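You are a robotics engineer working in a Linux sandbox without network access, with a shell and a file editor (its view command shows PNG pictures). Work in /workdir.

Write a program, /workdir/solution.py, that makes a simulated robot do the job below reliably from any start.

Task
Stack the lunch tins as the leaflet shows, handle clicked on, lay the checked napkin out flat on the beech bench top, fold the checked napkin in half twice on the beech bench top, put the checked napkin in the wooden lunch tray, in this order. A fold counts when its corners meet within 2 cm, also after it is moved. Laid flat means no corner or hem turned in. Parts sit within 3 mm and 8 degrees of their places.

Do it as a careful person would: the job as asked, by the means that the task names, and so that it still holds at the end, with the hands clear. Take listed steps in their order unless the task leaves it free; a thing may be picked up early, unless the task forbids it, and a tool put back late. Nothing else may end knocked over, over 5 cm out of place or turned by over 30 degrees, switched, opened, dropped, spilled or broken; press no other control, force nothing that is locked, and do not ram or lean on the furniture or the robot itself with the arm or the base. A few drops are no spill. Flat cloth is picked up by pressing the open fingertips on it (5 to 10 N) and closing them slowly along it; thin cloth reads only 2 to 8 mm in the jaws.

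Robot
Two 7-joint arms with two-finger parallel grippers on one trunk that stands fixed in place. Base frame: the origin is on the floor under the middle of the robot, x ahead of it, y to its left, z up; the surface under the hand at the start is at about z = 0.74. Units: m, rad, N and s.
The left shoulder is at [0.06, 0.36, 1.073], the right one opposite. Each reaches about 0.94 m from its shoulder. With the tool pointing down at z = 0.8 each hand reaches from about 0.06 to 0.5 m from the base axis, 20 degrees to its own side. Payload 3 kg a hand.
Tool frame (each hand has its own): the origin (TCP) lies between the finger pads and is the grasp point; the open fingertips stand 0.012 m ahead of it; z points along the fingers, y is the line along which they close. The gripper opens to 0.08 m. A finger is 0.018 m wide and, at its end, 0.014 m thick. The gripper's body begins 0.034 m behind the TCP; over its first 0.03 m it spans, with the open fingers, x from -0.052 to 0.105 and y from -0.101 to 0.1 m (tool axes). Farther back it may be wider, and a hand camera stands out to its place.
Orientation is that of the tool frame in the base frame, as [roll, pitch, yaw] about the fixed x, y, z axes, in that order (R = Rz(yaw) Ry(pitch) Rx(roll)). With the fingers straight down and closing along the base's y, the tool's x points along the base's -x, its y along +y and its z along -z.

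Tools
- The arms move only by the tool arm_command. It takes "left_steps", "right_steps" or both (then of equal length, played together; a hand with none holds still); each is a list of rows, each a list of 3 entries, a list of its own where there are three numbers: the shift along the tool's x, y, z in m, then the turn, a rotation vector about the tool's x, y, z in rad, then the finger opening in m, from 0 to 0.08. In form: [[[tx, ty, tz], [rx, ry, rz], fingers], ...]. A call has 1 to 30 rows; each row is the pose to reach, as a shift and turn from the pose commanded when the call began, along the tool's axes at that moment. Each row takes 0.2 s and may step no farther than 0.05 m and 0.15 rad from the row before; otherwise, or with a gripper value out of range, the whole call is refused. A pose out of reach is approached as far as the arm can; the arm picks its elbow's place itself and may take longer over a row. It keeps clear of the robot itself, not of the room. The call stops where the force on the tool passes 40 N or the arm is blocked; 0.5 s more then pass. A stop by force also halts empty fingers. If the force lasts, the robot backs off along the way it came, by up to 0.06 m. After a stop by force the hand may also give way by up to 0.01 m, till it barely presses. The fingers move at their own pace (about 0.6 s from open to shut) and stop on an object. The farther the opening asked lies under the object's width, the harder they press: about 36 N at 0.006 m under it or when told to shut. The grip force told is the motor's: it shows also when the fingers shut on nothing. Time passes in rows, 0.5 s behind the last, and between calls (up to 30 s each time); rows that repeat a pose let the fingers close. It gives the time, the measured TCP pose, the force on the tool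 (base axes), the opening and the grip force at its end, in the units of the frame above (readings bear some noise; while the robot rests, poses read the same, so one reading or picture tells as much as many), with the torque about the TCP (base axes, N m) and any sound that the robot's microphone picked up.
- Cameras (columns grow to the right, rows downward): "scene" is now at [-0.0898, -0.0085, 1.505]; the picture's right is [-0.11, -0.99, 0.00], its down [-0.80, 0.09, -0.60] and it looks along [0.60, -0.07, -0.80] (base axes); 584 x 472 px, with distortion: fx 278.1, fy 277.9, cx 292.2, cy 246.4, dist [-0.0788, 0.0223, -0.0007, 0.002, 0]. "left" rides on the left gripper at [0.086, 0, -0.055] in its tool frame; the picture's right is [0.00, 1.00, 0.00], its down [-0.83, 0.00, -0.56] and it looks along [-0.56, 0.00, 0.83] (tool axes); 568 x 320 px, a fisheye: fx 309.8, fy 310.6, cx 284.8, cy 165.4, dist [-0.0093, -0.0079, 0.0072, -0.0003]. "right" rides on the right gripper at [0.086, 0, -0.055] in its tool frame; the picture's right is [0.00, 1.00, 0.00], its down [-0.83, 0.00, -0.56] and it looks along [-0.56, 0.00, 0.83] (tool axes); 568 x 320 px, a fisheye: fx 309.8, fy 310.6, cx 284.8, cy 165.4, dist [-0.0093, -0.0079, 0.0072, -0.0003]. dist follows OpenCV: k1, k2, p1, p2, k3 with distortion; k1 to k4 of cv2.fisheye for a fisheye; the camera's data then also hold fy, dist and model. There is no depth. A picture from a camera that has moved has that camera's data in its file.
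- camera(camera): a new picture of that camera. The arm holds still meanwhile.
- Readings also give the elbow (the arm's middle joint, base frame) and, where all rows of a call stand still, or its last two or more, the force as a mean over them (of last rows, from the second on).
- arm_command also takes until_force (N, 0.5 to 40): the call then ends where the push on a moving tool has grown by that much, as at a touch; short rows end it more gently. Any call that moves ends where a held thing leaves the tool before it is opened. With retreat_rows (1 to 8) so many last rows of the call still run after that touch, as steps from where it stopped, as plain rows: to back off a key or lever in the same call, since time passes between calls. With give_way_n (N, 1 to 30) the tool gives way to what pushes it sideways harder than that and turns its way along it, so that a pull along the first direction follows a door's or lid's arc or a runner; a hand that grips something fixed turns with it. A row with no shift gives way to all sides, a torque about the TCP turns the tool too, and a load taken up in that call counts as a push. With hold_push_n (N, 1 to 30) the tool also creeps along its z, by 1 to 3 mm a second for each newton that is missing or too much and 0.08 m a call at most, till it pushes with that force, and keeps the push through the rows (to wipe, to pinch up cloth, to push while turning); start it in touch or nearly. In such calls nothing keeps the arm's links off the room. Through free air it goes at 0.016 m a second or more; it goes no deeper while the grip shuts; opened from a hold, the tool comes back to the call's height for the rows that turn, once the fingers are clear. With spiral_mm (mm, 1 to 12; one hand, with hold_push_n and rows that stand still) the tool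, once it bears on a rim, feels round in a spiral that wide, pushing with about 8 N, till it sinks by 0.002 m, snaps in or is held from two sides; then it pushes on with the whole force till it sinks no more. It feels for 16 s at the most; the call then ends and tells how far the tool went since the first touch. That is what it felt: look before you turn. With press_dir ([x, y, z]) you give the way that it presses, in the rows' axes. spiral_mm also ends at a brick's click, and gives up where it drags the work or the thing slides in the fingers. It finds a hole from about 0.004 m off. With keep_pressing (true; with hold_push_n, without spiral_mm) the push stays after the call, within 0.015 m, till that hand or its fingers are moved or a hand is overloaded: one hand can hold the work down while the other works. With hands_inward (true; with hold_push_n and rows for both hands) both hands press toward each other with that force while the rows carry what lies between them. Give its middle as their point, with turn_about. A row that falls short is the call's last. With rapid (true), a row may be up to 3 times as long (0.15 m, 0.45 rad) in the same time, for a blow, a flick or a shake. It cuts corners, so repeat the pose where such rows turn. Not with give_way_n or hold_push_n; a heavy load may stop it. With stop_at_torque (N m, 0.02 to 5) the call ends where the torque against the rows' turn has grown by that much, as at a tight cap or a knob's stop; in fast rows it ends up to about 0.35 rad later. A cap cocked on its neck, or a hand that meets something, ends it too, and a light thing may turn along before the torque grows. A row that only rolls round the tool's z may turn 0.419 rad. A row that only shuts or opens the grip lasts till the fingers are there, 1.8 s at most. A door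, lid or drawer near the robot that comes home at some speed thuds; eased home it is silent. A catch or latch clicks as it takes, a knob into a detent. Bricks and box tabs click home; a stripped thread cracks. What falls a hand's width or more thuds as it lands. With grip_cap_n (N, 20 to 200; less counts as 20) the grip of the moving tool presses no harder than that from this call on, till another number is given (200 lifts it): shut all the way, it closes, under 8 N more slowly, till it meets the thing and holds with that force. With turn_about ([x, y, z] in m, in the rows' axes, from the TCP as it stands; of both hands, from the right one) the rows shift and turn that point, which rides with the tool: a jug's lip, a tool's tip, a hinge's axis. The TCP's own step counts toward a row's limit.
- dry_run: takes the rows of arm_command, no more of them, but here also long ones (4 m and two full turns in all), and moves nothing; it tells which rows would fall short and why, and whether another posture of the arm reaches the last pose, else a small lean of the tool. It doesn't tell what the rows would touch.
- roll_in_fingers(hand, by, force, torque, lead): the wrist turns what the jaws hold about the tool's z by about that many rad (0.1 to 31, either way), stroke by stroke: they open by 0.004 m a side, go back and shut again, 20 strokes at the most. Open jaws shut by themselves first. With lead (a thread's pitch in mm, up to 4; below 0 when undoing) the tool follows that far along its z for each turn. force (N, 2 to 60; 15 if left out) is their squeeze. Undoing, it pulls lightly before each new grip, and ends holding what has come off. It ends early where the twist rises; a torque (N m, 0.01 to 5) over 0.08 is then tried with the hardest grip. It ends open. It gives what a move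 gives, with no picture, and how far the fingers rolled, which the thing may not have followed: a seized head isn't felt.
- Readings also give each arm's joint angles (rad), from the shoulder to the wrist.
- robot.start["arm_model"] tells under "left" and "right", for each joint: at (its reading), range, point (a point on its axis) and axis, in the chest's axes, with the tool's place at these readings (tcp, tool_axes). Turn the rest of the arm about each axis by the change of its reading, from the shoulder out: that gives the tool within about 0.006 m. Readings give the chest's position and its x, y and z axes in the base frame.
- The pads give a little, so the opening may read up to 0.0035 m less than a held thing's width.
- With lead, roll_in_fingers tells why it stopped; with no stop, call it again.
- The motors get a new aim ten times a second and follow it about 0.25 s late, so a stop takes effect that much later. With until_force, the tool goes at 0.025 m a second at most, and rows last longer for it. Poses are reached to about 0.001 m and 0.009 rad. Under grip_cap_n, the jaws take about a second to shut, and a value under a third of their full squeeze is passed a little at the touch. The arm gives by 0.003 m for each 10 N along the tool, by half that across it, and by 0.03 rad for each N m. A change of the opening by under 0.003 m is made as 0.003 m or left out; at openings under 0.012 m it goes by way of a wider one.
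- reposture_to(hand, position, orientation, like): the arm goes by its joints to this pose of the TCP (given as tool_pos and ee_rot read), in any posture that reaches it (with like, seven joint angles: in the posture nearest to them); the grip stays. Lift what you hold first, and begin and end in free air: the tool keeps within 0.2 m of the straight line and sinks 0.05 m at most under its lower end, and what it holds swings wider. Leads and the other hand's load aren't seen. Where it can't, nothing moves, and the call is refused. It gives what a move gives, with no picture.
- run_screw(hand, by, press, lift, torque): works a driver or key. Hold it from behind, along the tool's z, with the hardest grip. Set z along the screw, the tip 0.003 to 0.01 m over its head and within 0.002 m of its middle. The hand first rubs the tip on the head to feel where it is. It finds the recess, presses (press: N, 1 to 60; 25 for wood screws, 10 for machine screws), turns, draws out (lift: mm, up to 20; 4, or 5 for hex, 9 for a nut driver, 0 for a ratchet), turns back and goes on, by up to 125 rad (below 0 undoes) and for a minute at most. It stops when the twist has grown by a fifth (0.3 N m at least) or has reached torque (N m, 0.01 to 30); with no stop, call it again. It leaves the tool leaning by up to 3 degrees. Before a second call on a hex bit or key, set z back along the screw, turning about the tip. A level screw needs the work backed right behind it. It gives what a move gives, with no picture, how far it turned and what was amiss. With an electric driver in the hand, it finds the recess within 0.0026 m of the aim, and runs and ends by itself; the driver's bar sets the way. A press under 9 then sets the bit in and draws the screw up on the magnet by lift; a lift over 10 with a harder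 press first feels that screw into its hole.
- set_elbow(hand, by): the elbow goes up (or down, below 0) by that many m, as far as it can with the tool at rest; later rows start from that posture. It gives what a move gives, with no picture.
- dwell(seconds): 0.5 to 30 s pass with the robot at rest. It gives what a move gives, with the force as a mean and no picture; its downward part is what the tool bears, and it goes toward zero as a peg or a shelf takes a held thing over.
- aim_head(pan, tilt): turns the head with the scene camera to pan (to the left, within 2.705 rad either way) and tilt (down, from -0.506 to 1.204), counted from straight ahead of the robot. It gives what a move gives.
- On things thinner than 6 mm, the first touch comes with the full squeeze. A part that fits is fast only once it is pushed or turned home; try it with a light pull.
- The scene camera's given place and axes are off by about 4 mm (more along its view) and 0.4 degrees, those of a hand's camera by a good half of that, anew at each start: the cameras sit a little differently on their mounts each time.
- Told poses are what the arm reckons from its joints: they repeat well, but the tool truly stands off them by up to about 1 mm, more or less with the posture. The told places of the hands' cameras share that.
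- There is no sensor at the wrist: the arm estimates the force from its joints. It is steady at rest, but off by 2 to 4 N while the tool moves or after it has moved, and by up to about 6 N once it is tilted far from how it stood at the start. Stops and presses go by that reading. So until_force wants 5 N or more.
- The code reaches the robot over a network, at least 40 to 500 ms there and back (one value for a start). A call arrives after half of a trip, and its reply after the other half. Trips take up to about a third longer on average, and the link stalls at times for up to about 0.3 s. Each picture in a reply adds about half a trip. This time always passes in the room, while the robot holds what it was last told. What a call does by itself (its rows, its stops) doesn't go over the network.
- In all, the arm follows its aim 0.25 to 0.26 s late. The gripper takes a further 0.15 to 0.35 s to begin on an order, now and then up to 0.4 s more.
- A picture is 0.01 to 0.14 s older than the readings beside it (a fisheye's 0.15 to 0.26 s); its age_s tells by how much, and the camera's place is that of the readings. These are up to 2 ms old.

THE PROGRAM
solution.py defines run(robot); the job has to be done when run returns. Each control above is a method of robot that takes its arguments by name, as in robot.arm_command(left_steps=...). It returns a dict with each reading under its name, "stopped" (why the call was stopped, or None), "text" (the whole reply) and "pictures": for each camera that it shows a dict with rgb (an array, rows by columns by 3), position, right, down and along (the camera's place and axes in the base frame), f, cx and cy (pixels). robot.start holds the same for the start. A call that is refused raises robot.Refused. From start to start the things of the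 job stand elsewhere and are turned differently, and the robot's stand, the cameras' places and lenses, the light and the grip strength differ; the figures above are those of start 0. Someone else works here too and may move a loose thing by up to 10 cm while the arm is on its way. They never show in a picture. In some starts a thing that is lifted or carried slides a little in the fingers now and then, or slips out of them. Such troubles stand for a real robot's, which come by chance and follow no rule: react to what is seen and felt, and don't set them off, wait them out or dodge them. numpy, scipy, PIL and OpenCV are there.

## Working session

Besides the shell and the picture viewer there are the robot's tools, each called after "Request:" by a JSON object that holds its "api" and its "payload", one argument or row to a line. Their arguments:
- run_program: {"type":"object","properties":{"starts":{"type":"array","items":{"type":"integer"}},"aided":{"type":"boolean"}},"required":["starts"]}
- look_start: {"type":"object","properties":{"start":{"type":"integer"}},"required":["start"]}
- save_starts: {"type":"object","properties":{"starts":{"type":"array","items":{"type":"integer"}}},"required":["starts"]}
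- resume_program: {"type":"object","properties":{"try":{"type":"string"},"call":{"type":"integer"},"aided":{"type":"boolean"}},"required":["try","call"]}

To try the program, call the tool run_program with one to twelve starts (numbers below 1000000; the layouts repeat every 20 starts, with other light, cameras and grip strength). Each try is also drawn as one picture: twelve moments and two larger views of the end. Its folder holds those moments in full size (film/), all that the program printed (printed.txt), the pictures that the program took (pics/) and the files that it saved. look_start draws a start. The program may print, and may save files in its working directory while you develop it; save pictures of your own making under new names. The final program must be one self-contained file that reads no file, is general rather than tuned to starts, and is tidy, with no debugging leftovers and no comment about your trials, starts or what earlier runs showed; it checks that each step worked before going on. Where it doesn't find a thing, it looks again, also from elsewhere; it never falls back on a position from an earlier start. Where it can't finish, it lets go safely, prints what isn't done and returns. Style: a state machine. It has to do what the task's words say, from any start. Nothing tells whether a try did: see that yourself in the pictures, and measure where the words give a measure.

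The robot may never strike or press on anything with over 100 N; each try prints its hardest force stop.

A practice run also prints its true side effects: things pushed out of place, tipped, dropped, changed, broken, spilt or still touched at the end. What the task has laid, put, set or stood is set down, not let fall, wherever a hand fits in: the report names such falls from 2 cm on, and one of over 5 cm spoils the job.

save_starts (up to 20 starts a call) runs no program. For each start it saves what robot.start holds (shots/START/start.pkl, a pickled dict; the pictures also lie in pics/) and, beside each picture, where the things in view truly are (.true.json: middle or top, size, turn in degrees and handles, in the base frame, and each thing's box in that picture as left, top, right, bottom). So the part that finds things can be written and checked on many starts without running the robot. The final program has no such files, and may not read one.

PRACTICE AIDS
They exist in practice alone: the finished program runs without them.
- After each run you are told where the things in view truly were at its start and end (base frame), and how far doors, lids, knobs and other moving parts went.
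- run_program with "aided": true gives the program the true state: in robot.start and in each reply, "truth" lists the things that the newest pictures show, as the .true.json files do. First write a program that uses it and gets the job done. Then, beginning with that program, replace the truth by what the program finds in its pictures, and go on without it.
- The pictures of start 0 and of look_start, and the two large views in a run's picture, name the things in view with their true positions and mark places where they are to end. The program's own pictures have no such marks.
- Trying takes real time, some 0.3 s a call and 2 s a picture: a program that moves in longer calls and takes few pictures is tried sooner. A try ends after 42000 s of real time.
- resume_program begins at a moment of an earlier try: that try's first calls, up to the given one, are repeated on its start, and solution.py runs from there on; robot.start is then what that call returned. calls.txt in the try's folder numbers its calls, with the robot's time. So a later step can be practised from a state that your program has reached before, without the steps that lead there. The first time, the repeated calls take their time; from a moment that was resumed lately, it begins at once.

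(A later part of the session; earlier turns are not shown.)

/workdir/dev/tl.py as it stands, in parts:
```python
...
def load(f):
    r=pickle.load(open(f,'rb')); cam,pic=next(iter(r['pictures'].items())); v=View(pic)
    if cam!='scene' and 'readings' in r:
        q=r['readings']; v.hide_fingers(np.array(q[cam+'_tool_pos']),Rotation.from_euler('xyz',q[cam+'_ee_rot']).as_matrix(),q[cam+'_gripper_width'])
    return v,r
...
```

```bash
cd /workdir && cat dev/p7_napkin.py
```

```text
# ---------------------------------------------------------------- handling the napkin

ONE_LAYER = 0.0012
TWO_LAYERS = 0.0028
CLOSE_PITCH = 0.2
CLOSE_SPAN = 0.125


@dataclass(frozen=True)
class Lay:
    """A way to lay down cloth that hangs from both hands; side tells which way across their line they draw it."""
    middle: np.ndarray
    angle: float
    side: int
    span: float
    length: float
    pitch: float = 0.0
    extra: float = 0.05
    floor: float = BENCH_Z
    twist: float = 0.0

    @property
    def way(self):
        return across(heading(self.angle)) * self.side

    def path(self):
        """How far behind its last place and how high the held edge is on its way down."""
        return (self.length + self.extra, self.length + 0.02), (self.length - 0.02, self.length - 0.04), (0.035, 0.022), (0, 0)

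    def stations(self):
        """Poses of the hands from where the cloth hangs free to where it lies with its middle in place."""
        end = self.middle + self.way * self.length / 2
        return [{hand: pose.within_reach(hand, min(0.1 + 2.5 * up, 0.6)) for hand, pose in pair(
            end - self.way * back, self.angle, self.span, self.floor + FINGERTIP + 0.007 + up, 0.0, self.pitch, self.twist).items()}
            for back, up in self.path()]

    def footprint(self, width):
        return rectangle(self.middle - self.way * (self.extra / 2 - 0.015), self.angle, width, self.length + self.extra + 0.02)


class Drape(Lay):
    """A lay that draws the lower half out backward and then lays the held half over it."""

    def path(self):
        return ((-0.075, 0.335), (0.0, 0.275), (0.15, 0.125), (0.23, 0.08), (0.17, 0.12), (0.11, 0.12), (0.05, 0.07),
                (0.02, 0.022), (0, 0))

    def footprint(self, width):
        return rectangle(self.middle + self.way * 0.03, self.angle, width, self.length + 0.1)


class Napkin:
    """Lays the napkin out, folds it and puts it in the tray."""

    def __init__(self, arms, room):
        self.arms, self.room = arms, room
        board_edge = room.board.rim()[:, 1].min()
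        self.site = vec(max(0.565, room.near + 0.24), min(board_edge - 0.25, room.right + 0.52))
        self.last_seen = self.site
        self.rest = Pose(vec(0.45, self.site[1] + 0.45, 1.1), -0.5)
        self.openings = 0
        self.spine = self.quad = None

    # ------------------------------------------------------------ looking

    def glance(self, hand, at, half, cell=0.0012):
        return Cloth(Plan(self.arms.look(hand), at, half, self.room.level(at) + 0.002, cell))

    def look(self, at=None, distance=0.58):
        """The whole napkin from above; if it is cut off or missing, from other places too."""
        places = [self.last_seen if at is None else at, self.site, self.room.tray.centre, self.site + (-0.15, 0.15),
                  self.site + (0.15, 0.0)]
        cloth = None
        for attempt in range(7):
            place = places.pop(0)
            view = viewpoint(vec(place + (0.07 * distance, 0), BENCH_Z), distance, 0.0, 0.1).within_reach("right")
            self.arms.travel({"right": view, "left": self.rest}, self.room, leeway=0.2)
            cloth = self.glance("right", place, 0.55 * distance, distance / 400)
            if cloth.area and (not cloth.cut.any() or attempt >= 2):
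                self.last_seen = cloth.middle
                return cloth
            if cloth.area:
                places.insert(0, cloth.middle + (0.02 * attempt, 0))
            distance = min(distance * 1.25, 0.62)
            if not places:
                break
        raise Trouble("the napkin is not to be seen")

    def close_look(self, hand, corner):
        """A corner as the hand that hovers over it sees it."""
        corners = self.glance(hand, corner.tip, 0.12, 0.0008).corners
        found = min((k for k in corners if dist(k.tip, corner.tip) < 0.03), key=lambda k: dist(k.tip, corner.tip), default=corner)
        log('    refine', hand, (found.tip - corner.tip) * 1000, found.grade)
        return found

    # ------------------------------------------------------------ taking and laying

    def holds(self, hand, least=ONE_LAYER):
        return self.arms.pose[hand].opening == 0 and least < self.arms.width(hand) < 0.03

    def pinch(self, grips, layers=1, inward=None):
        """Press the open fingertips on the cloth, shut them and lift; with inward, the inner finger stays put."""
        arms = self.arms
        grips = {hand: grip.at_height(self.room.level(grip.point[:2]) + FINGERTIP + 0.0015 + 0.0012 * layers
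                                      + 0.009 * np.hypot(*grip.lean)) for hand, grip in grips.items()}
        arms.travel({hand: grip.shifted(z=0.085) for hand, grip in grips.items()}, self.room)
        arms.follow({hand: [grip.shifted(z=0.03), grip.shifted(z=0.011), grip] for hand, grip in grips.items()}, ease=3)
        rows = {hand: [grip] * 4 + [grip.but(opening=0.0)] for hand, grip in grips.items()}
        if inward is not None:
            rows = {hand: [grip] * 4 + [grip.but(opening=grip.opening * (1 - k)).shifted(*inward * grip.opening * k / 2)
                                        for k in (0.2, 0.4, 0.6, 0.8, 1, 1, 1, 1, 1)] for hand, grip in grips.items()}
        arms.play(rows, hold_push_n=8, grip_cap_n=25)
        if max(arms.width(hand) for hand in grips) > 0.008:
            arms.play({hand: [arms.pose[hand].but(opening=0.0)] * 3 for hand in grips})
        arms.play(arms.rows({hand: [arms.pose[hand].but(opening=0.0).shifted(z=z) for z in (0.015, 0.04)]
                             for hand in grips}, 0.13))
        return all(self.holds(hand) for hand in grips)

    def hem_grip(self, hand, spot, inward, yaw, layers=1, gather=0.033):
        """A grip across an edge: one finger just outside it on the bench, the other on the cloth."""
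        opening = gather + 0.011
        roll = -0.0012 * layers / (opening + 0.009) * across(inward)
        return Pose(vec(spot + inward * (gather - opening / 2), self.room.level(spot) + FINGERTIP),
                    nearest_angle(yaw, -SIDE[hand] * 1.2, 2 * np.pi), opening, roll)

    def tip_grip(self, hand, corner, side):
        """A grip across one hem of a corner, and the way in which it closes."""
        hem = corner.hem(side)
        return self.hem_grip(hand, corner.tip + hem * 0.016, -side * across(hem), bearing(hem)), -side * across(hem)

    def edge_grips(self, left, right, layers=1, gather=0.033):
        """Grips of both hands across the edge between two corners, the way they close, and the side the edge faces."""
        edge, length = unit(right.tip - left.tip), dist(right.tip, left.tip)
        side = np.sign(across(edge) @ (left.inward + right.inward))
        span, pitch = (length - 0.032, 0.0) if length > 0.25 else (CLOSE_SPAN, CLOSE_PITCH)
        spots = pair((left.tip + right.tip) / 2, bearing(-edge), span, 0)
        return {hand: self.hem_grip(hand, spot.point[:2], across(edge) * side, spot.yaw, layers, gather).pitched(pitch)
                for hand, spot in spots.items()}, across(edge) * side, side

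    def take_edge(self, left, right, layers=1, gather=0.033):
        """Both hands take an edge after a close look at its ends; gives the side it faces, or 0 if they missed."""
        grips = self.edge_grips(left, right, layers, gather)[0]
        apart = 0.05 * (dist(left.tip, right.tip) < 0.25)
        self.arms.travel({hand: grip.shifted(*-apart * heading(grip.yaw), 0.12) for hand, grip in grips.items()}, self.room)
        grips, inward, side = self.edge_grips(self.close_look("left", left), self.close_look("right", right), layers, gather)
        self.pinch(grips, layers, inward)
        log('  w', [self.arms.width(h) for h in HANDS])
        if all(self.holds(hand, ONE_LAYER if layers == 1 else TWO_LAYERS) for hand in HANDS):
            return side
        self.put_back(HANDS)
        return 0

    def corner_grip(self, hand, corner, depth, opening):
        spot = corner.tip + corner.inward * depth
        return Pose(vec(spot, self.room.level(spot) + FINGERTIP), easy_yaw(hand, bearing(corner.inward)), opening)

    def release(self, hands, stroke=(0.0, 0.0)):
        """Open the hands and lift them, after a stroke that smooths the edge they held."""
        arms = self.arms
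        arms.play({hand: [arms.pose[hand].but(opening=0.03)] * 2 for hand in hands})
        arms.follow({hand: [arms.pose[hand].shifted(*stroke, z) for z in (0.0, 0.03, 0.09)] for hand in hands},
                    speed=0.16 if any(stroke) else 0.24, leeway=0.2)

    def put_back(self, hands):
        """Set down what was only just lifted."""
        self.arms.follow({hand: [self.arms.pose[hand].shifted(z=-0.031)] for hand in hands}, ease=3)
        self.release(hands)

    def let_go(self):
        """After trouble: lower what is still held onto the free bench and open the hands."""
        arms = self.arms
        holding = [hand for hand in HANDS if self.holds(hand)]
        for hand in HANDS:
            if hand not in holding:
                pose = arms.measured(hand).but(opening=0.04)
                aside = Pose(vec(0.45, self.site[1] + 0.45 * SIDE[hand], 1.1), -0.5 * SIDE[hand])
                arms.go(hand, pose, pose.at_height(max(pose.point[2], 1.0)), aside, leeway=1)
        if holding:
            shift = self.site - np.mean([arms.pose[hand].point[:2] for hand in holding], 0)
            high = {hand: arms.pose[hand].at_height(max(arms.pose[hand].point[2], 1.0)) for hand in holding}
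            low = {hand: pose.shifted(*shift) for hand, pose in high.items()}
            arms.follow({hand: [high[hand], low[hand], low[hand].at_height(0.79).but(lean=(0.0, 0.0))] for hand in holding},
                        leeway=1)
            self.release(holding)
        self.last_seen = self.site

    def plan_lay(self, wish, width, sides, leeway=0.3):
        """The lay nearest to the wished one that suits both arms and leaves the cloth on the free bench."""
        def margin(lay):
            gap = self.room.floor_gap(lay.footprint(width))
            return gap if gap < -0.02 else min([gap] + [self.room.ease(poses) + 0.01 for poses in lay.stations()])

        changes = product(np.arange(-4, 5) * 0.02, np.arange(-4, 5) * 0.02, np.arange(-2, 3) * leeway / 2, sides)
        changes = sorted(changes, key=lambda c: np.hypot(c[0], c[1]) + 0.15 * abs(c[2]))
        return best((replace(wish, middle=wish.middle + (x, y), angle=wish.angle + twist, side=side)
                     for x, y, twist, side in changes), margin)[0]

    def lay(self, lay, hands=HANDS, stroke=0.0):
        """Lift the cloth in both hands till it hangs, draw it down onto its place, and open the hands."""
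        arms = self.arms
        stations = lay.stations()
        left, right = (arms.pose[hand].point for hand in HANDS)
        middle, span = (left + right) / 2, dist(left, right)
        angle = nearest_angle(bearing(left - right), np.pi / 2, 2 * np.pi)
        twist = arms.pose["right"].yaw - angle
        goal = (stations[0]["left"].point + stations[0]["right"].point) / 2
        top = max(goal[2], middle[2])
        route = [{hand: arms.pose[hand].at_height(middle[2] + min(0.14, top - middle[2])) for hand in HANDS}]
        for share in (0.25, 0.5, 0.75):
            z = min(top, route[0]["left"].point[2] + 0.5 * share)
            poses = pair(middle[:2] + (goal - middle)[:2] * share, angle + (lay.angle - angle) * share,
                         span + (lay.span - span) * share, z, 0.0, lay.pitch, twist + (lay.twist - twist) * share)
            route.append({hand: pose.within_reach(hand, 0.4) for hand, pose in poses.items()})
        arms.follow({hand: [poses[hand] for poses in route + stations[:1]] for hand in HANDS}, leeway=0.03)
        if not all(self.holds(hand) for hand in HANDS):
            raise Trouble("the napkin slipped")
        arms.follow({hand: [poses[hand] for poses in stations[1:]] for hand in HANDS}, ease=3, leeway=0.03)
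        self.release(hands, lay.way * stroke)
        self.last_seen = lay.middle

    def spread(self, side, span, twist=0.0):
        """Lay the napkin out from the two neighbouring corners in the hands."""
        angle = np.pi / 2 + np.clip(-0.1 - self.site[1], 0, 0.2)
        wish = Lay(self.site, angle, side, span, 0.32, extra=0.06, twist=twist)
        self.lay(self.plan_lay(wish, NAPKIN, [side]), stroke=STROKE)

    # ------------------------------------------------------------ laying it flat

    def take_first_corner(self, cloth):
        """The right hand takes a corner, or else any part; gives how its yaw differs from the corner's middle line."""
        room = self.room

        def suits(grip):
            return (room.ease({"right": grip}) > -0.01 and grip.point[0] > room.near + 0.03
                    and abs(room.tray.gap(grip.point[:2])) > 0.055)

        corners = [k for k in cloth.corners if suits(self.corner_grip("right", k, 0.02, 0.05))]
        corners.sort(key=lambda k: 2 * (k.tip[1] - cloth.middle[1]) - k.grade)
        choice = max(self.openings - 1, 0) % (len(corners) + 1)
        self.openings += 1
        if choice == len(corners):
            grip = Pose(vec(cloth.middle, 0), 0.7 * self.openings % 2, 0.06)
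            return 0.0 if self.pinch({"right": grip}, layers=2) else None
        corner = corners[choice]
        self.arms.travel({"right": self.corner_grip("right", corner, 0.0, OPEN).shifted(z=0.15)}, room)
        corner, close = self.close_look("right", corner), self.glance("right", corner.tip, 0.12, 0.0008)
        log('    strips', [close.lies_flat_along(corner, -s) for s in (-1, 1)])
        for side in sorted((-1, 1), key=lambda s: -close.lies_flat_along(corner, -s)):
            grip, inward = self.tip_grip("right", corner, side)
            if corner.grade > 0.3 and suits(grip):
                if self.pinch({"right": grip}, inward=inward):
                    return side * np.pi / 4
                self.put_back(["right"])
                break
        return 0.0 if self.pinch({"right": self.corner_grip("right", corner, 0.03, 0.06)}, layers=2) else None

    def draw_out(self, twist):
        """Let the napkin hang from the right hand and draw it along the bench, so that its far corner comes last."""
        arms = self.arms
        start, end = vec(max(0.42, self.room.near + 0.11), self.site[1] + 0.17), self.site + (0.08, -0.33)
        way = unit(end - start)
        path = [Pose(vec(start + way * along, BENCH_Z + up), bearing(-way) + twist, 0.0).within_reach("right")
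                for along, up in ((0.08, 0.45), (0.0, 0.51), (0.07, 0.41), (0.25, 0.35), (0.46, 0.17), (0.53, 0.13))]
        arms.go("right", arms.pose["right"].shifted(z=0.12), *path, leeway=0.05)
        if not self.holds("right"):
            raise Trouble("the napkin slipped")
        return start + way * 0.14, way

    def take_far_end(self, near, way):
        """The left hand takes the end of the drawn-out napkin; gives the length between the hands."""
        held = self.arms.pose["right"]
        for attempt in range(3):
            view = viewpoint(vec(near, BENCH_Z), 0.34, bearing(way), 0.45).within_reach("left")
            self.arms.travel({"left": view}, self.room, leeway=0.1)
            cloth = self.glance("left", near, 0.22)
            if not cloth.area:
                break
            tip = cloth.outline[np.argmin(cloth.outline @ way)]
            ends = [k for k in cloth.corners if (k.tip - tip) @ way < 0.025 and k.inward @ way > 0.5]
            end = max(ends, key=lambda k: k.grade, default=Corner(tip, way, np.pi / 2, 0))
            grip = self.corner_grip("left", end, 0.03 + 0.006 * attempt, 0.065)
            if dist(grip.point, held.point) < 0.29 or self.room.ease({"left": grip, "right": held}) < -0.01:
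                break
            if self.pinch({"left": grip}):
                return dist(grip.point, held.point)
            self.release(["left"])
        raise Trouble("the napkin's far end was not caught")

    def take_apex(self, lay):
        """The left hand takes the upper point of the triangle; gives the side to which its hem faces."""
        near = lay.middle - lay.way * 0.1
        held = self.arms.pose["right"]
        for attempt in range(3):
            view = viewpoint(vec(near, BENCH_Z), 0.3, bearing(held.point[:2] - near), 0.55).within_reach("left")
            self.arms.travel({"left": view}, self.room, leeway=0.1)
            corners = self.glance("left", near, 0.2).corners
            if not corners:
                break
            apex = max(corners, key=lambda k: 0.05 * k.grade - k.tip @ lay.way)
            side = max((-1, 1), key=lambda s: apex.hem(s) @ (held.point[:2] - apex.tip))
            grip, inward = self.tip_grip("left", apex, side)
            grip, ease = best([grip, grip.pitched(CLOSE_PITCH)], lambda g: self.room.ease({"left": g, "right": held}))
            log('    apex ease', ease)
            if ease < -0.01:
                break
            if self.pinch({"left": grip}, inward=inward) and (attempt or not self.holds("left", TWO_LAYERS)):
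                return -side
            self.put_back(["left"])
        raise Trouble("no second corner was caught")

    def open_up(self, cloth):
        """From a heap by way of a triangle to two neighbouring corners."""
        twist = self.take_first_corner(cloth)
        if twist is None:
            raise Trouble("the napkin was not caught")
        span = min(self.take_far_end(*self.draw_out(twist)) + 0.01, 0.43)
        wish = Lay(self.site - (0.01, 0), np.radians(80), -1, span, 0.235, CLOSE_PITCH, twist=twist)
        lay = self.plan_lay(wish, span - 0.05, [-1], 0.1)
        self.lay(lay, ["left"])
        side = self.take_apex(lay)
        self.spread(side, 0.31, twist - side * np.pi / 4 if twist else 0.0)

    def lay_again(self, cloth):
        """Lay the napkin anew from its neatest hem; tells whether one was within reach."""
        def margin(ends):
            grips = self.edge_grips(*ends)[0]
            left, right = (grips[hand].point[:2] for hand in HANDS)
            return min(self.room.ease(grips), left[1] - right[1] + 0.1, self.room.floor_gap(np.array([left, right])) - 0.02)

        for hem in cloth.hems():
            ends, ease = best((hem, hem[::-1]), margin, 1)
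            if ease > -0.008:
                side = self.take_edge(*ends)
                if side:
                    self.spread(side, 0.316)
                return True
        return False

    def flatten(self):
        relays = 0
        for _ in range(9):
            cloth = self.look()
            match, lack = cloth.flatness()
            log('flat?', cloth.area / NAPKIN ** 2, match, lack, len(cloth.hems()))
            if match > 0.5 and lack < 0.014 and cloth.area > 0.95 * NAPKIN ** 2:
                return cloth
            if cloth.area > 0.62 * NAPKIN ** 2 and relays < 4 and self.lay_again(cloth):
                relays += 1
            else:
                relays = 0
                self.open_up(cloth)
        raise Trouble("the napkin does not lie flat")

    # ------------------------------------------------------------ folding

    def fold_once(self, cloth):
        """Pinch a ridge along the middle, lift it so that the halves hang together, and lay them down."""
        quad = cloth.quad()
        middles = (quad + np.roll(quad, 1, 0)) / 2
        lines = [((middles[k] + middles[k - 2]) / 2, nearest_angle(bearing(middles[k] - middles[k - 2]), np.pi / 2),
                  dist(middles[k], middles[k - 2]) - 0.05) for k in (0, 1)]
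        lines.sort(key=lambda line: abs(line[1] - np.pi / 2))
        line, _ = best(lines, lambda line: self.room.ease(pair(*line, BENCH_Z + FINGERTIP)), 0)
        if not self.pinch(pair(*line, 0, 0.045)):
            self.put_back(HANDS)
            raise Trouble("the napkin's middle was not caught")
        self.lay(self.plan_lay(Lay(self.site, np.radians(160), 1, line[2], 0.165), NAPKIN, [1, -1], 0.2))
        self.folded(NAPKIN, NAPKIN / 2)

    def folded(self, length, width):
        """The corners of the folded napkin, the first side being a long one; it has to be neat and of that size."""
        cloth = self.look(distance=0.22 + 0.75 * length)
        quad = cloth.quad()
        if quad is not None:
            if dist(quad[0], quad[1]) < dist(quad[1], quad[2]):
                quad = np.roll(quad, 1, 0)
            excess = np.linalg.norm(quad - np.roll(quad, -1, 0), axis=1) - (length, width, length, width)
            log('folded', excess, cloth.area / (length * width))
            if -0.024 < excess.min() and excess.max() < 0.016 and cloth.area > 0.85 * length * width:
                self.quad = quad
                return quad
        raise Trouble("the fold is not neat")

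    def edge_toward(self, way):
        """The left and right corner of the folded napkin's edge that faces a way."""
        quad = self.quad
        ends = sorted(np.argsort(quad @ way)[2:], key=lambda k: -quad[k, 1])
        return [Corner(quad[k], unit(unit(quad[k - 1] - quad[k]) + unit(quad[k - 3] - quad[k])), np.pi / 2, 0) for k in ends]

    def fold_twice(self):
        """Lift the strip by its near end, draw its lower half out on the bench and lay the upper half over it."""
        along = unit(self.quad[1] + self.quad[2] - self.quad[0] - self.quad[3])
        for attempt in range(3):
            if self.take_edge(*self.edge_toward(-along * np.sign(along[0])), 2):
                break
            self.part_hands()
            self.folded(NAPKIN, NAPKIN / 2)
        else:
            raise Trouble("the napkin's end was not caught")
        lay = self.plan_lay(Drape(self.site + (0, 0.15), np.radians(85), 1, CLOSE_SPAN, 0.14, CLOSE_PITCH), NAPKIN / 2, [1], 0.2)
        self.lay(lay, stroke=STROKE)
        self.spine = -lay.way
        self.part_hands()
        self.folded(NAPKIN / 2, NAPKIN / 2)

    def part_hands(self):
        self.arms.follow({hand: [self.arms.pose[hand].shifted(y=0.03 * SIDE[hand], z=0.12)] for hand in HANDS}, leeway=0.2)

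    # ------------------------------------------------------------ into the tray

    def tray_lay(self, tray):
        return Lay(tray.centre + heading(tray.yaw) * 0.007, tray.yaw + np.pi / 2, 1, CLOSE_SPAN, 0.15, CLOSE_PITCH, 0.015,
                   TRAY_FLOOR + 0.003)

    def tray_place(self):
        """Where beside the folded napkin both hands reach into the tray."""
        def margin(tray):
            gap = min(self.room.floor_gap(tray.rim(), tray=False) + 0.01, tray.gap(self.quad).min() - 0.01)
            return gap if gap < -0.01 else min([gap] + [self.room.ease(p) + 0.01 for p in self.tray_lay(tray).stations()])

        beside = vec(0.47, self.quad[:, 1].min() - TRAY_HALF - 0.035)
        changes = sorted(product(np.arange(-4, 7) * 0.015, np.arange(-2, 2) * 0.015), key=lambda c: np.hypot(*c))
        return best((Square(beside + change, 0.0, TRAY_HALF) for change in changes), margin)[0]

    def put_in_tray(self):
        for attempt in range(3):
            self.folded(NAPKIN / 2, NAPKIN / 2)
            if self.take_edge(*self.edge_toward(self.spine * ENDS), 2, 0.036 + 0.005 * attempt):
                break
            self.part_hands()
        else:
            raise Trouble("not all layers were caught")
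        self.lay(self.tray_lay(self.room.tray))
        self.part_hands()
        if self.room.tray.gap(self.folded(NAPKIN / 2, NAPKIN / 2)).max() > 0:
            raise Trouble("the napkin is not inside the tray")
```

```bash
cd /workdir; cat dev/t_handle.py dev/tl.py dev/lg.sh; nproc; ls runs | tail -30
```

```text
from tl import *
fs=sorted(glob.glob('../runs/008_start*/014_parts.pkl')+glob.glob('../runs/005_start*/v[456]handle.pkl')+glob.glob('../runs/025_start*/0[456]?_locate.pkl')+glob.glob('../runs/025_start*/0[56]?_search.pkl'))
for f in fs:
    v,r=load(f); E=Edges(v); t=truth(r,'handle')
    if not t or dist(v.place[:2],t['centre'][:2])>0.25: continue
    fr=next((g for g in find_handles(E,t['centre'][:2],0.1,0.768)),None)
    print(f[8:-4].replace('_start','/')[:16],end=' ')
    if fr: print(shows_holes(v,fr),'%dmm %d° z%d s%.2f'%(dist(t['centre'][:2],fr.point[:2])*1000,np.degrees(nearest_angle(fr.yaw-np.radians(t['yaw']),0)),fr.point[2]*1000,E.strength(HANDLE,fr)),t['tilt'] or '')
    else: print('NONE')
import sys,pickle,glob,os
src=''.join(open('/workdir/dev/'+f).read() for f in sorted(os.listdir('/workdir/dev')) if f.startswith('p') and f[1].isdigit())
exec(compile(src,'parts','exec'))
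def load(f):
    r=pickle.load(open(f,'rb')); cam,pic=next(iter(r['pictures'].items())); v=View(pic)
    if cam!='scene' and 'readings' in r:
        q=r['readings']; v.hide_fingers(np.array(q[cam+'_tool_pos']),Rotation.from_euler('xyz',q[cam+'_ee_rot']).as_matrix(),q[cam+'_gripper_width'])
    return v,r
def truth(r,key):
    return next((t for t in r.get('truth',[]) if key in t['name']),None)
def canvas(P,sc=1):
    im=P.rgb[::-1,::-1,::-1].astype(np.uint8).copy(); im[~P.seen[::-1,::-1]]//=3
    im=cv2.resize(im,None,fx=sc,fy=sc); n=P.rgb.shape[0]
    return im,lambda xy:np.int32(np.round((n-1-(np.asarray(xy)[...,:2]-P.origin)[...,::-1]/P.cell+0.5)*sc-0.5))
def sheet(ims,cols,out='/workdir/dev/a.png'):
    H=max(i.shape[0] for i in ims); W=max(i.shape[1] for i in ims)
    ims=[cv2.copyMakeBorder(i,0,H-i.shape[0],0,W-i.shape[1],0) for i in ims]
    while len(ims)%cols: ims.append(ims[0]*0)
    cv2.imwrite(out,np.vstack([np.hstack(ims[i:i+cols]) for i in range(0,len(ims),cols)]))
def draw_cloth(f,half=0.25,cell=0.0015,sc=1):
    v,r=load(f); t=truth(r,'napkin'); c=t['centre'] if t else v.place+v.axes[2]*(0.74-v.place[2])/v.axes[2][2]
    P=Plan(v,c,half,0.742,cell); C=Cloth(P); im,px=canvas(P,sc)
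    if len(C.outline): cv2.polylines(im,[px(C.outline)],True,(255,0,0))
    for p,q in C.hems(): cv2.line(im,px(p.tip+p.inward*.02),px(q.tip+q.inward*.02),(0,255,255),2)
    for k in C.corners:
        cv2.line(im,px(k.tip),px(k.tip+k.inward*0.03),(0,160,0),2); cv2.putText(im,'%d/%.0f'%(k.match*100,k.grade*100),px(k.tip-k.inward*0.015)-[20,0],0,.4,(0,0,0))
    fl=C.flatness()
    t=truth(r,'napkin')
    if t:
        for q in t['own_corners']: cv2.circle(im,px(q),3,(255,0,255),-1 if q[2]<0.746 else 1)
    cv2.putText(im,f.split('start')[-1][:-4]+' %.2f f%.2f g%.0f T%.2f'%(C.area/NAPKIN**2,fl[0],fl[1]*1000,t['lies_open'] if t else 0),(3,12),0,.45,(0,255,0))
    return im
def crop(f,key='napkin',half=90,size=334):
    v,r=load(f); t=truth(r,key); cx,cy=np.int32(v.project(t['centre'])) if t else (292,200)
    im=cv2.copyMakeBorder(v.rgb[...,::-1],half,half,half,half,0)[cy:cy+2*half,cx:cx+2*half]
    im=cv2.resize(im,(size,size),interpolation=cv2.INTER_CUBIC); cv2.putText(im,f.split('start')[-1][:-4],(3,12),0,.45,(0,255,0)); return im
def overlay(v,items,box=None,sc=3):
    im=cv2.resize(v.rgb[...,::-1],None,fx=sc,fy=sc,interpolation=cv2.INTER_CUBIC); allp=[]
    for shape,fr in items:
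        pts,ways=fr.place(shape[:,:3]),shape[:,3:6]@fr.axes.T
        sides=np.cross(ways,pts-v.place); sides/=np.linalg.norm(sides,axis=1,keepdims=True); st=(sides@fr.axes[:,2:])**2; sides*=np.sqrt(shape[:,6:7]**2*(1-st)+shape[:,7:]**2*st)/2
        for e in (pts+sides,pts-sides):
            for p in (v.project(e)+0.5)*sc-0.5: cv2.circle(im,np.int32(p*16),16,(0,255,0),-1,cv2.LINE_AA,4); allp.append(p)
    lo=np.int32(np.clip(np.min(allp,0)-15,0,None)); hi=np.int32(np.max(allp,0)+15)
    return np.ascontiguousarray(im[lo[1]:hi[1],lo[0]:hi[0]][::-1,::-1])
def true_frame(r,key,z=None):
    t=truth(r,key); return upright(t['centre'][:2],t['foot_top_z'][1] if z is None else z,np.radians(t['yaw']))
def diff(a,b):
    return np.round((a.point-b.point)*1000,1).tolist(),np.round(np.degrees(Rotation.from_matrix(a.axes@b.axes.T).as_rotvec()),1).tolist()
STAND=(0.02,0.02,0.003,1e-5,1e-5,0.2); HELD=(0.005,0.005,0.005,0.05,0.05,0.05)
#!/bin/bash
r=$1; shift
for s in "$@"; do echo "== $s"; cat /workdir/runs/${r}_start$s/log.txt | grep -v -E "${SKIP:-refine|strips|apex ease}" | sed -e 's/^ *//' -e 's/ t=\([0-9]*\)\.[0-9]\]/ \1]/' -e "s/[()']//g" -e 's/, /,/g' -e 's/ top 0\./ ^/' | cut -c1-${W:-150}; done
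2
019_start3
020_start3
021_start0
021_start1
021_start2
021_start3
021_start5
021_start6
021_start7
021_start8
022_start2
023_start1
023_start10
023_start11
023_start12
023_start16
023_start17
023_start18
023_start2
023_start3
023_start5
023_start7
023_start8
024_start1
024_start10
024_start9
025_start1
025_start10
025_start15
025_start9
```

```bash
cd /workdir && for s in 1 3 5 8 10 12 16 17 18; do echo == $s; sed -n '/FOLD1/,$p' runs/023_start$s/log.txt | grep -v -E "refine|strips|apex ease" | sed -e 's/^ *//' -e "s/[()']//g" -e 's/, /,/g' | cut -c1-140 | head -16; done; python3 -c "
import pickle,glob
r=pickle.load(open(sorted(glob.glob('runs/023_start5/06*.pkl'))[0],'rb'))
print([t for t in r['truth'] if 'napkin' in t['name']])"
```

```text
== 1
FOLD1
[51 t=112.7] close_look open 0.50 top 0.756 [[753,-111,9],[750,-120,7],[433,28,0],[434,33,6]]
[52 t=112.7] close_look open 0.50 top 0.756 [[753,-111,9],[750,-120,7],[433,28,0],[434,33,6]]
[55 t=119] press [l,12.4,15.7,2,r,16.4,15.6,2]
[55 t=118.7] stopped in row 8 left hand: the force on the tool passed its limit at 49 N the readings
w [0.0018,0.0032]
[63 t=131.4] folded open 0.50 top 0.762 [[736,-119,10],[733,-126,8],[415,27,0],[437,29,0]]
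folded [-0.002,0.004,0.0026,0.0046] 1.0308
[65 t=135.7] close_look open 0.50 top 0.762 [[736,-119,10],[733,-126,8],[415,27,0],[437,29,0]]
[66 t=135.7] close_look open 0.50 top 0.762 [[736,-119,10],[733,-126,8],[415,27,0],[437,29,0]]
[69 t=142] press [l,4.4,15.4,3,r,4.0,15.6,3]
[69 t=142.5] stopped in row 10 left hand: the force on the tool passed its limit at 55 N the reading
w [0.002,0.0036]
[76 t=153.3] folded open 0.50 top 0.761 [[736,-118,10],[733,-125,8],[416,26,0],[437,24,0]]
folded [-0.009,0.004,0.0096,0.0058] 1.0308
[78 t=157.6] close_look open 0.50 top 0.761 [[736,-118,10],[733,-125,8],[416,26,0],[437,24,0]]
== 3
FOLD1
[85 t=227] press [l,3.1,15.5,15,r,12.2,14.9,17]
ridge w [0.0027,0.0119]
[93 t=248.4] folded open 0.28 top 0.764 [[638,123,18],[636,130,13],[668,104,0],[616,143,0]]
folded [0.0033,-0.0042,0.0194,-0.001] 1.0518
FOLD2 not neat
== 5
FOLD1
[50 t=119.7] close_look open 0.50 top 0.767 [[728,-187,14],[715,-203,12],[429,-13,2],[430,-7,2]]
[51 t=119.7] close_look open 0.50 top 0.767 [[728,-187,14],[715,-203,12],[429,-13,2],[430,-7,2]]
[54 t=128] press [l,3.0,15.0,8,r,3.8,14.8,8]
w [0.003,0.0037]
drape [0.565,-0.015] [-0.9825,0.1862]
[58 t=135.8] spy open 0.29 top 0.883 [[457,93,0],[451,77,0],[618,55,124],[618,61,121]]
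[59 t=135.8] spy open 0.29 top 0.883 [[457,93,0],[451,77,0],[618,55,124],[619,61,121]]
hands [array[0.61593654,0.03896035,0.8795    ],array[ 0.59266481,-0.08385426, 0.8795    ]]
[61 t=138.9] spy open 0.27 top 0.763 [[456,92,0],[451,77,0],[510,76,6],[510,81,3]]
hands [array[0.50785969,0.05943947,0.7595    ],array[ 0.48458796,-0.06337513, 0.7595    ]]
[66 t=148.1] folded open 0.28 top 0.761 [[469,95,0],[461,81,0],[499,81,5],[492,82,4]]
folded [0.0131,0.0079,0.0178,0.0016] 1.1233
FOLD2 not neat
== 8
FOLD1
[50 t=131.7] close_look open 0.50 top 0.756 [[757,-213,6],[752,-194,4],[458,1,0],[472,0,3]]
[51 t=131.7] close_look open 0.50 top 0.756 [[757,-213,6],[752,-194,4],[458,1,0],[472,0,3]]
[54 t=143] press [l,12.5,15.0,10,r,4.0,15.0,8]
w [0.0125,0.004]
drape [0.575,-0.065] [-0.9825,0.1862]
[59 t=154.6] spy open 0.36 top 0.880 [[469,33,0],[410,-78,0],[562,-90,37],[622,1,134]]
[60 t=154.6] spy open 0.36 top 0.880 [[469,33,0],[410,-78,0],[561,-90,37],[622,1,134]]
hands [array[ 0.62593654,-0.01103965, 0.8795    ],array[ 0.60266481,-0.13385426, 0.8795    ]]
[61 t=158.6] stopped in row 7 left hand: the arm was blocked hand on something outside; the command
TROUBLE stopped in row 7 left hand: the arm was blocked hand on something outside; the commanded pose is []
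[62 t=159.9] stopped in row 1 left hand: the arm was blocked; the commanded pose is now the measured 
TROUBLE2 stopped in row 1 left hand: the arm was blocked; the commanded pose is now the measured one
== 10
FOLD1
[50 t=108.5] close_look open 0.51 top 0.756 [[755,-141,3],[750,-148,2],[453,38,0],[452,45,2]]
[51 t=108.5] close_look open 0.51 top 0.756 [[755,-141,3],[750,-148,2],[453,38,0],[452,45,2]]
[54 t=115] press [l,1.8,15.5,8,r,3.2,17.0,11]
w [0.0018,0.0018]
[61 t=126.0] folded open 0.50 top 0.756 [[755,-140,2],[752,-148,2],[462,35,0],[464,27,1]]
folded [-0.0063,0.0013,-0.0086,0.0019] 0.9914
[63 t=130.2] close_look open 0.50 top 0.756 [[755,-140,2],[752,-148,2],[462,35,0],[464,27,1]]
[64 t=130.2] close_look open 0.50 top 0.756 [[755,-140,2],[752,-148,2],[462,35,0],[464,27,1]]
[67 t=136] press [l,36.7,14.8,2,r,21.6,14.7,3]
[67 t=135.6] stopped in row 7 left hand: the force on the tool passed its limit at 51 N the readings
w [0.0018,0.0018]
[75 t=148.6] folded open 0.51 top 0.760 [[749,-114,0],[748,-144,6],[447,43,0],[435,44,0]]
folded [-0.0117,0.0024,0.0185,-0.0009] 1.0138
FOLD2 not neat
== 12
FOLD1
[63 t=151.1] close_look open 0.51 top 0.757 [[462,13,6],[760,-171,0],[764,-175,0],[458,11,2]]
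[64 t=151.1] close_look open 0.51 top 0.757 [[462,13,6],[760,-171,0],[764,-175,0],[458,11,2]]
[67 t=160] press [l,2.0,15.0,10,r,2.4,15.8,3]
w [0.002,0.0024]
[74 t=172.2] folded open 0.50 top 0.757 [[453,6,11],[753,-162,0],[760,-167,0],[448,0,1]]
folded [-0.0074,-0.004,-0.0069,0.0003] 0.9733
[76 t=176.8] close_look open 0.50 top 0.757 [[453,6,11],[753,-162,0],[760,-167,0],[448,0,1]]
[77 t=176.8] close_look open 0.50 top 0.757 [[453,6,11],[753,-162,0],[760,-167,0],[448,0,1]]
[80 t=185] press [l,2.2,15.1,7,r,2.4,15.3,4]
w [0.0022,0.0024]
[87 t=197.3] folded open 0.50 top 0.758 [[461,0,17],[753,-161,0],[759,-167,0],[461,-4,8]]
folded [-0.0089,-0.0016,-0.0124,-0.0005] 0.9637
[89 t=202.7] close_look open 0.50 top 0.758 [[461,0,17],[753,-161,0],[759,-167,0],[461,-4,8]]
[90 t=202.7] close_look open 0.50 top 0.758 [[461,0,17],[753,-161,0],[759,-167,0],[461,-4,8]]
[93 t=210] press [l,2.5,15.2,8,r,2.4,15.0,6]
== 16
FOLD1
[126 t=271.6] close_look open 0.51 top 0.750 [[473,10,5],[762,-180,0],[758,-187,0],[476,6,0]]
[127 t=271.6] close_look open 0.51 top 0.750 [[473,10,5],[762,-180,0],[758,-187,0],[476,6,0]]
[130 t=280] press [l,2.4,15.5,8,r,2.4,15.0,2]
w [0.0022,0.0024]
== 17
FOLD1
[50 t=126.6] close_look open 0.51 top 0.757 [[760,-190,2],[757,-193,1],[456,-9,1],[462,-6,12]]
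[51 t=126.6] close_look open 0.51 top 0.757 [[760,-190,2],[757,-193,1],[456,-9,1],[462,-6,12]]
[54 t=136] press [l,2.5,15.3,2,r,4.0,14.8,4]
[54 t=136.0] stopped in row 12 right hand: the force on the tool passed its limit at 48 N the readin
w [0.0025,0.004]
[61 t=147.7] folded open 0.51 top 0.755 [[755,-182,2],[752,-186,1],[457,-7,0],[455,-3,11]]
folded [-0.002,0.0016,0.0014,0.0008] 1.0133
[63 t=153.2] close_look open 0.51 top 0.755 [[755,-182,2],[752,-186,1],[457,-7,0],[455,-3,11]]
[64 t=153.2] close_look open 0.51 top 0.755 [[755,-182,2],[752,-186,1],[457,-7,0],[455,-3,11]]
[67 t=162] press [l,2.5,16.1,4,r,5.0,14.9,3]
[67 t=162.4] stopped in row 11 right hand: the force on the tool passed its limit at 58 N the readin
w [0.0018,0.0042]
[74 t=175.6] folded open 0.51 top 0.756 [[752,-177,2],[750,-183,1],[446,-4,0],[449,1,12]]
folded [-0.0025,-0.0002,0.0039,0.0022] 1.0143
[76 t=181.1] close_look open 0.51 top 0.756 [[752,-177,2],[750,-183,1],[446,-4,0],[449,1,12]]
== 18
FOLD1
TROUBLE the right hand fell short [right hand out of reach,approached as far as the arm can: row 19 row 19: joint 2,4 at its end 1 is at the
[53 t=134.2] flatten open 0.50 top 0.755 [[673,-212,2],[670,-219,2],[371,-29,0],[375,-28,5]]
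flat? 0.4995 0.0 0.352 2
[55 t=139.1] close_look open 0.50 top 0.755 [[673,-212,2],[670,-219,2],[371,-29,0],[375,-28,5]]
[56 t=139.1] take_first_corner open 0.50 top 0.755 [[673,-212,2],[670,-219,2],[371,-29,0],[375,-28,5]]
[59 t=147] press [r,2.4,13.9,8]
[63 t=158.6] take_far_end open 0.29 top 0.870 [[684,-564,22],[679,-525,9],[582,-274,1],[441,-353,19]]
TROUBLE the napkins far end was not caught []
[69 t=174.4] flatten open 0.27 top 0.792 [[619,-176,0],[619,-183,10],[559,-376,0],[489,-403,0]]
flat? 0.2669 0.0 0.352 0
[71 t=177.7] close_look open 0.27 top 0.792 [[619,-176,0],[619,-183,10],[559,-376,0],[489,-403,0]]
[72 t=177.7] take_first_corner open 0.27 top 0.792 [[619,-176,0],[619,-183,10],[559,-376,0],[489,-403,0]]
[75 t=188] press [r,2.7,14.8,7]
[80 t=200.8] take_far_end open 0.35 top 0.870 [[637,-575,129],[634,-581,125],[497,-315,3],[587,-379,0]]
TROUBLE the napkins far end was not caught []
[{'name': 'checked napkin', 'centre': [0.534, -0.01, 0.744], 'corners': [[0.632, 0.06, 0.759], [0.456, 0.092, 0.741], [0.422, -0.081, 0.741], [0.6, -0.115, 0.758]], 'top_z': 0.763, 'own_corners': [[0.456, 0.092, 0.741], [0.451, 0.077, 0.741], [0.51, 0.076, 0.747], [0.51, 0.081, 0.744]], 'lies_open': 0.27}]
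```

```bash
cd /workdir && grep -B1 "passed its limit" runs/02[13]_start*/log.txt | grep -v '^--' | sed -e 's/runs.//' -e 's/.log.txt//' -e "s/[()']//g" -e 's/, /,/g' -e 's/the force on the tool passed its limit//' | cut -c1-120; echo; cat runs/023_start*/log.txt | grep -c press;  cat runs/023_start*/log.txt | grep press | grep -c "'l'.*'r'"; sed -n 1,200p runs/023_start10/calls.txt | sed -n 66,69p | cut -c1-600
```

```text
021_start0-TROUBLE the left hand fell short
021_start0:   [41 t=88.9] stopped in row 7 left hand:  at 54 N the readings
021_start2-TROUBLE the left hand fell short
021_start2:   [47 t=113.5] stopped in row 10 left hand:  at 66 N the reading
021_start5-TROUBLE the left hand fell short
021_start5:   [102 t=252.7] stopped in row 7 left hand:  at 58 N the readings
021_start6-   [57 t=148] press [l,18.7,13.7,0,r,29.1,13.0,0]
021_start6:   [57 t=147.8] stopped in row 7 right hand:  at 86 N the reading
021_start7-TROUBLE the left hand fell short
021_start7:   [44 t=103.5] stopped in row 8 left hand:  at 64 N the readings
023_start1-   [55 t=119] press [l,12.4,15.7,2,r,16.4,15.6,2]
023_start1:   [55 t=118.7] stopped in row 8 left hand:  at 49 N the readings
023_start1-   [69 t=142] press [l,4.4,15.4,3,r,4.0,15.6,3]
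023_start1:   [69 t=142.5] stopped in row 10 left hand:  at 55 N the reading
023_start10-   [67 t=136] press [l,36.7,14.8,2,r,21.6,14.7,3]
023_start10:   [67 t=135.6] stopped in row 7 left hand:  at 51 N the readings
023_start11-   [21 t=46] press [l,9.4,15.6,9]
023_start11:   [25 t=56.6] stopped in row 11 right hand:  at 70 N the readin
023_start11:TROUBLE stopped in row 11 right hand:  at 70 N the readings are fro []
023_start17-   [54 t=136] press [l,2.5,15.3,2,r,4.0,14.8,4]
023_start17:   [54 t=136.0] stopped in row 12 right hand:  at 48 N the readin
023_start17-   [67 t=162] press [l,2.5,16.1,4,r,5.0,14.9,3]
023_start17:   [67 t=162.4] stopped in row 11 right hand:  at 58 N the readin
023_start3-   [64 t=158] press [l,13.3,13.5,1,r,14.3,13.4,2]
023_start3:   [64 t=157.7] stopped in row 8 right hand:  at 56 N the reading
023_start7-   [44 t=99] press [r,33.1,12.3,1]
023_start7:   [44 t=98.6] stopped in row 5 right hand:  at 40 N the reading

94
36
66 133.8 s arm_command
67 135.6 s arm_command
68 138.0 s arm_command
69 138.9 s arm_command
```

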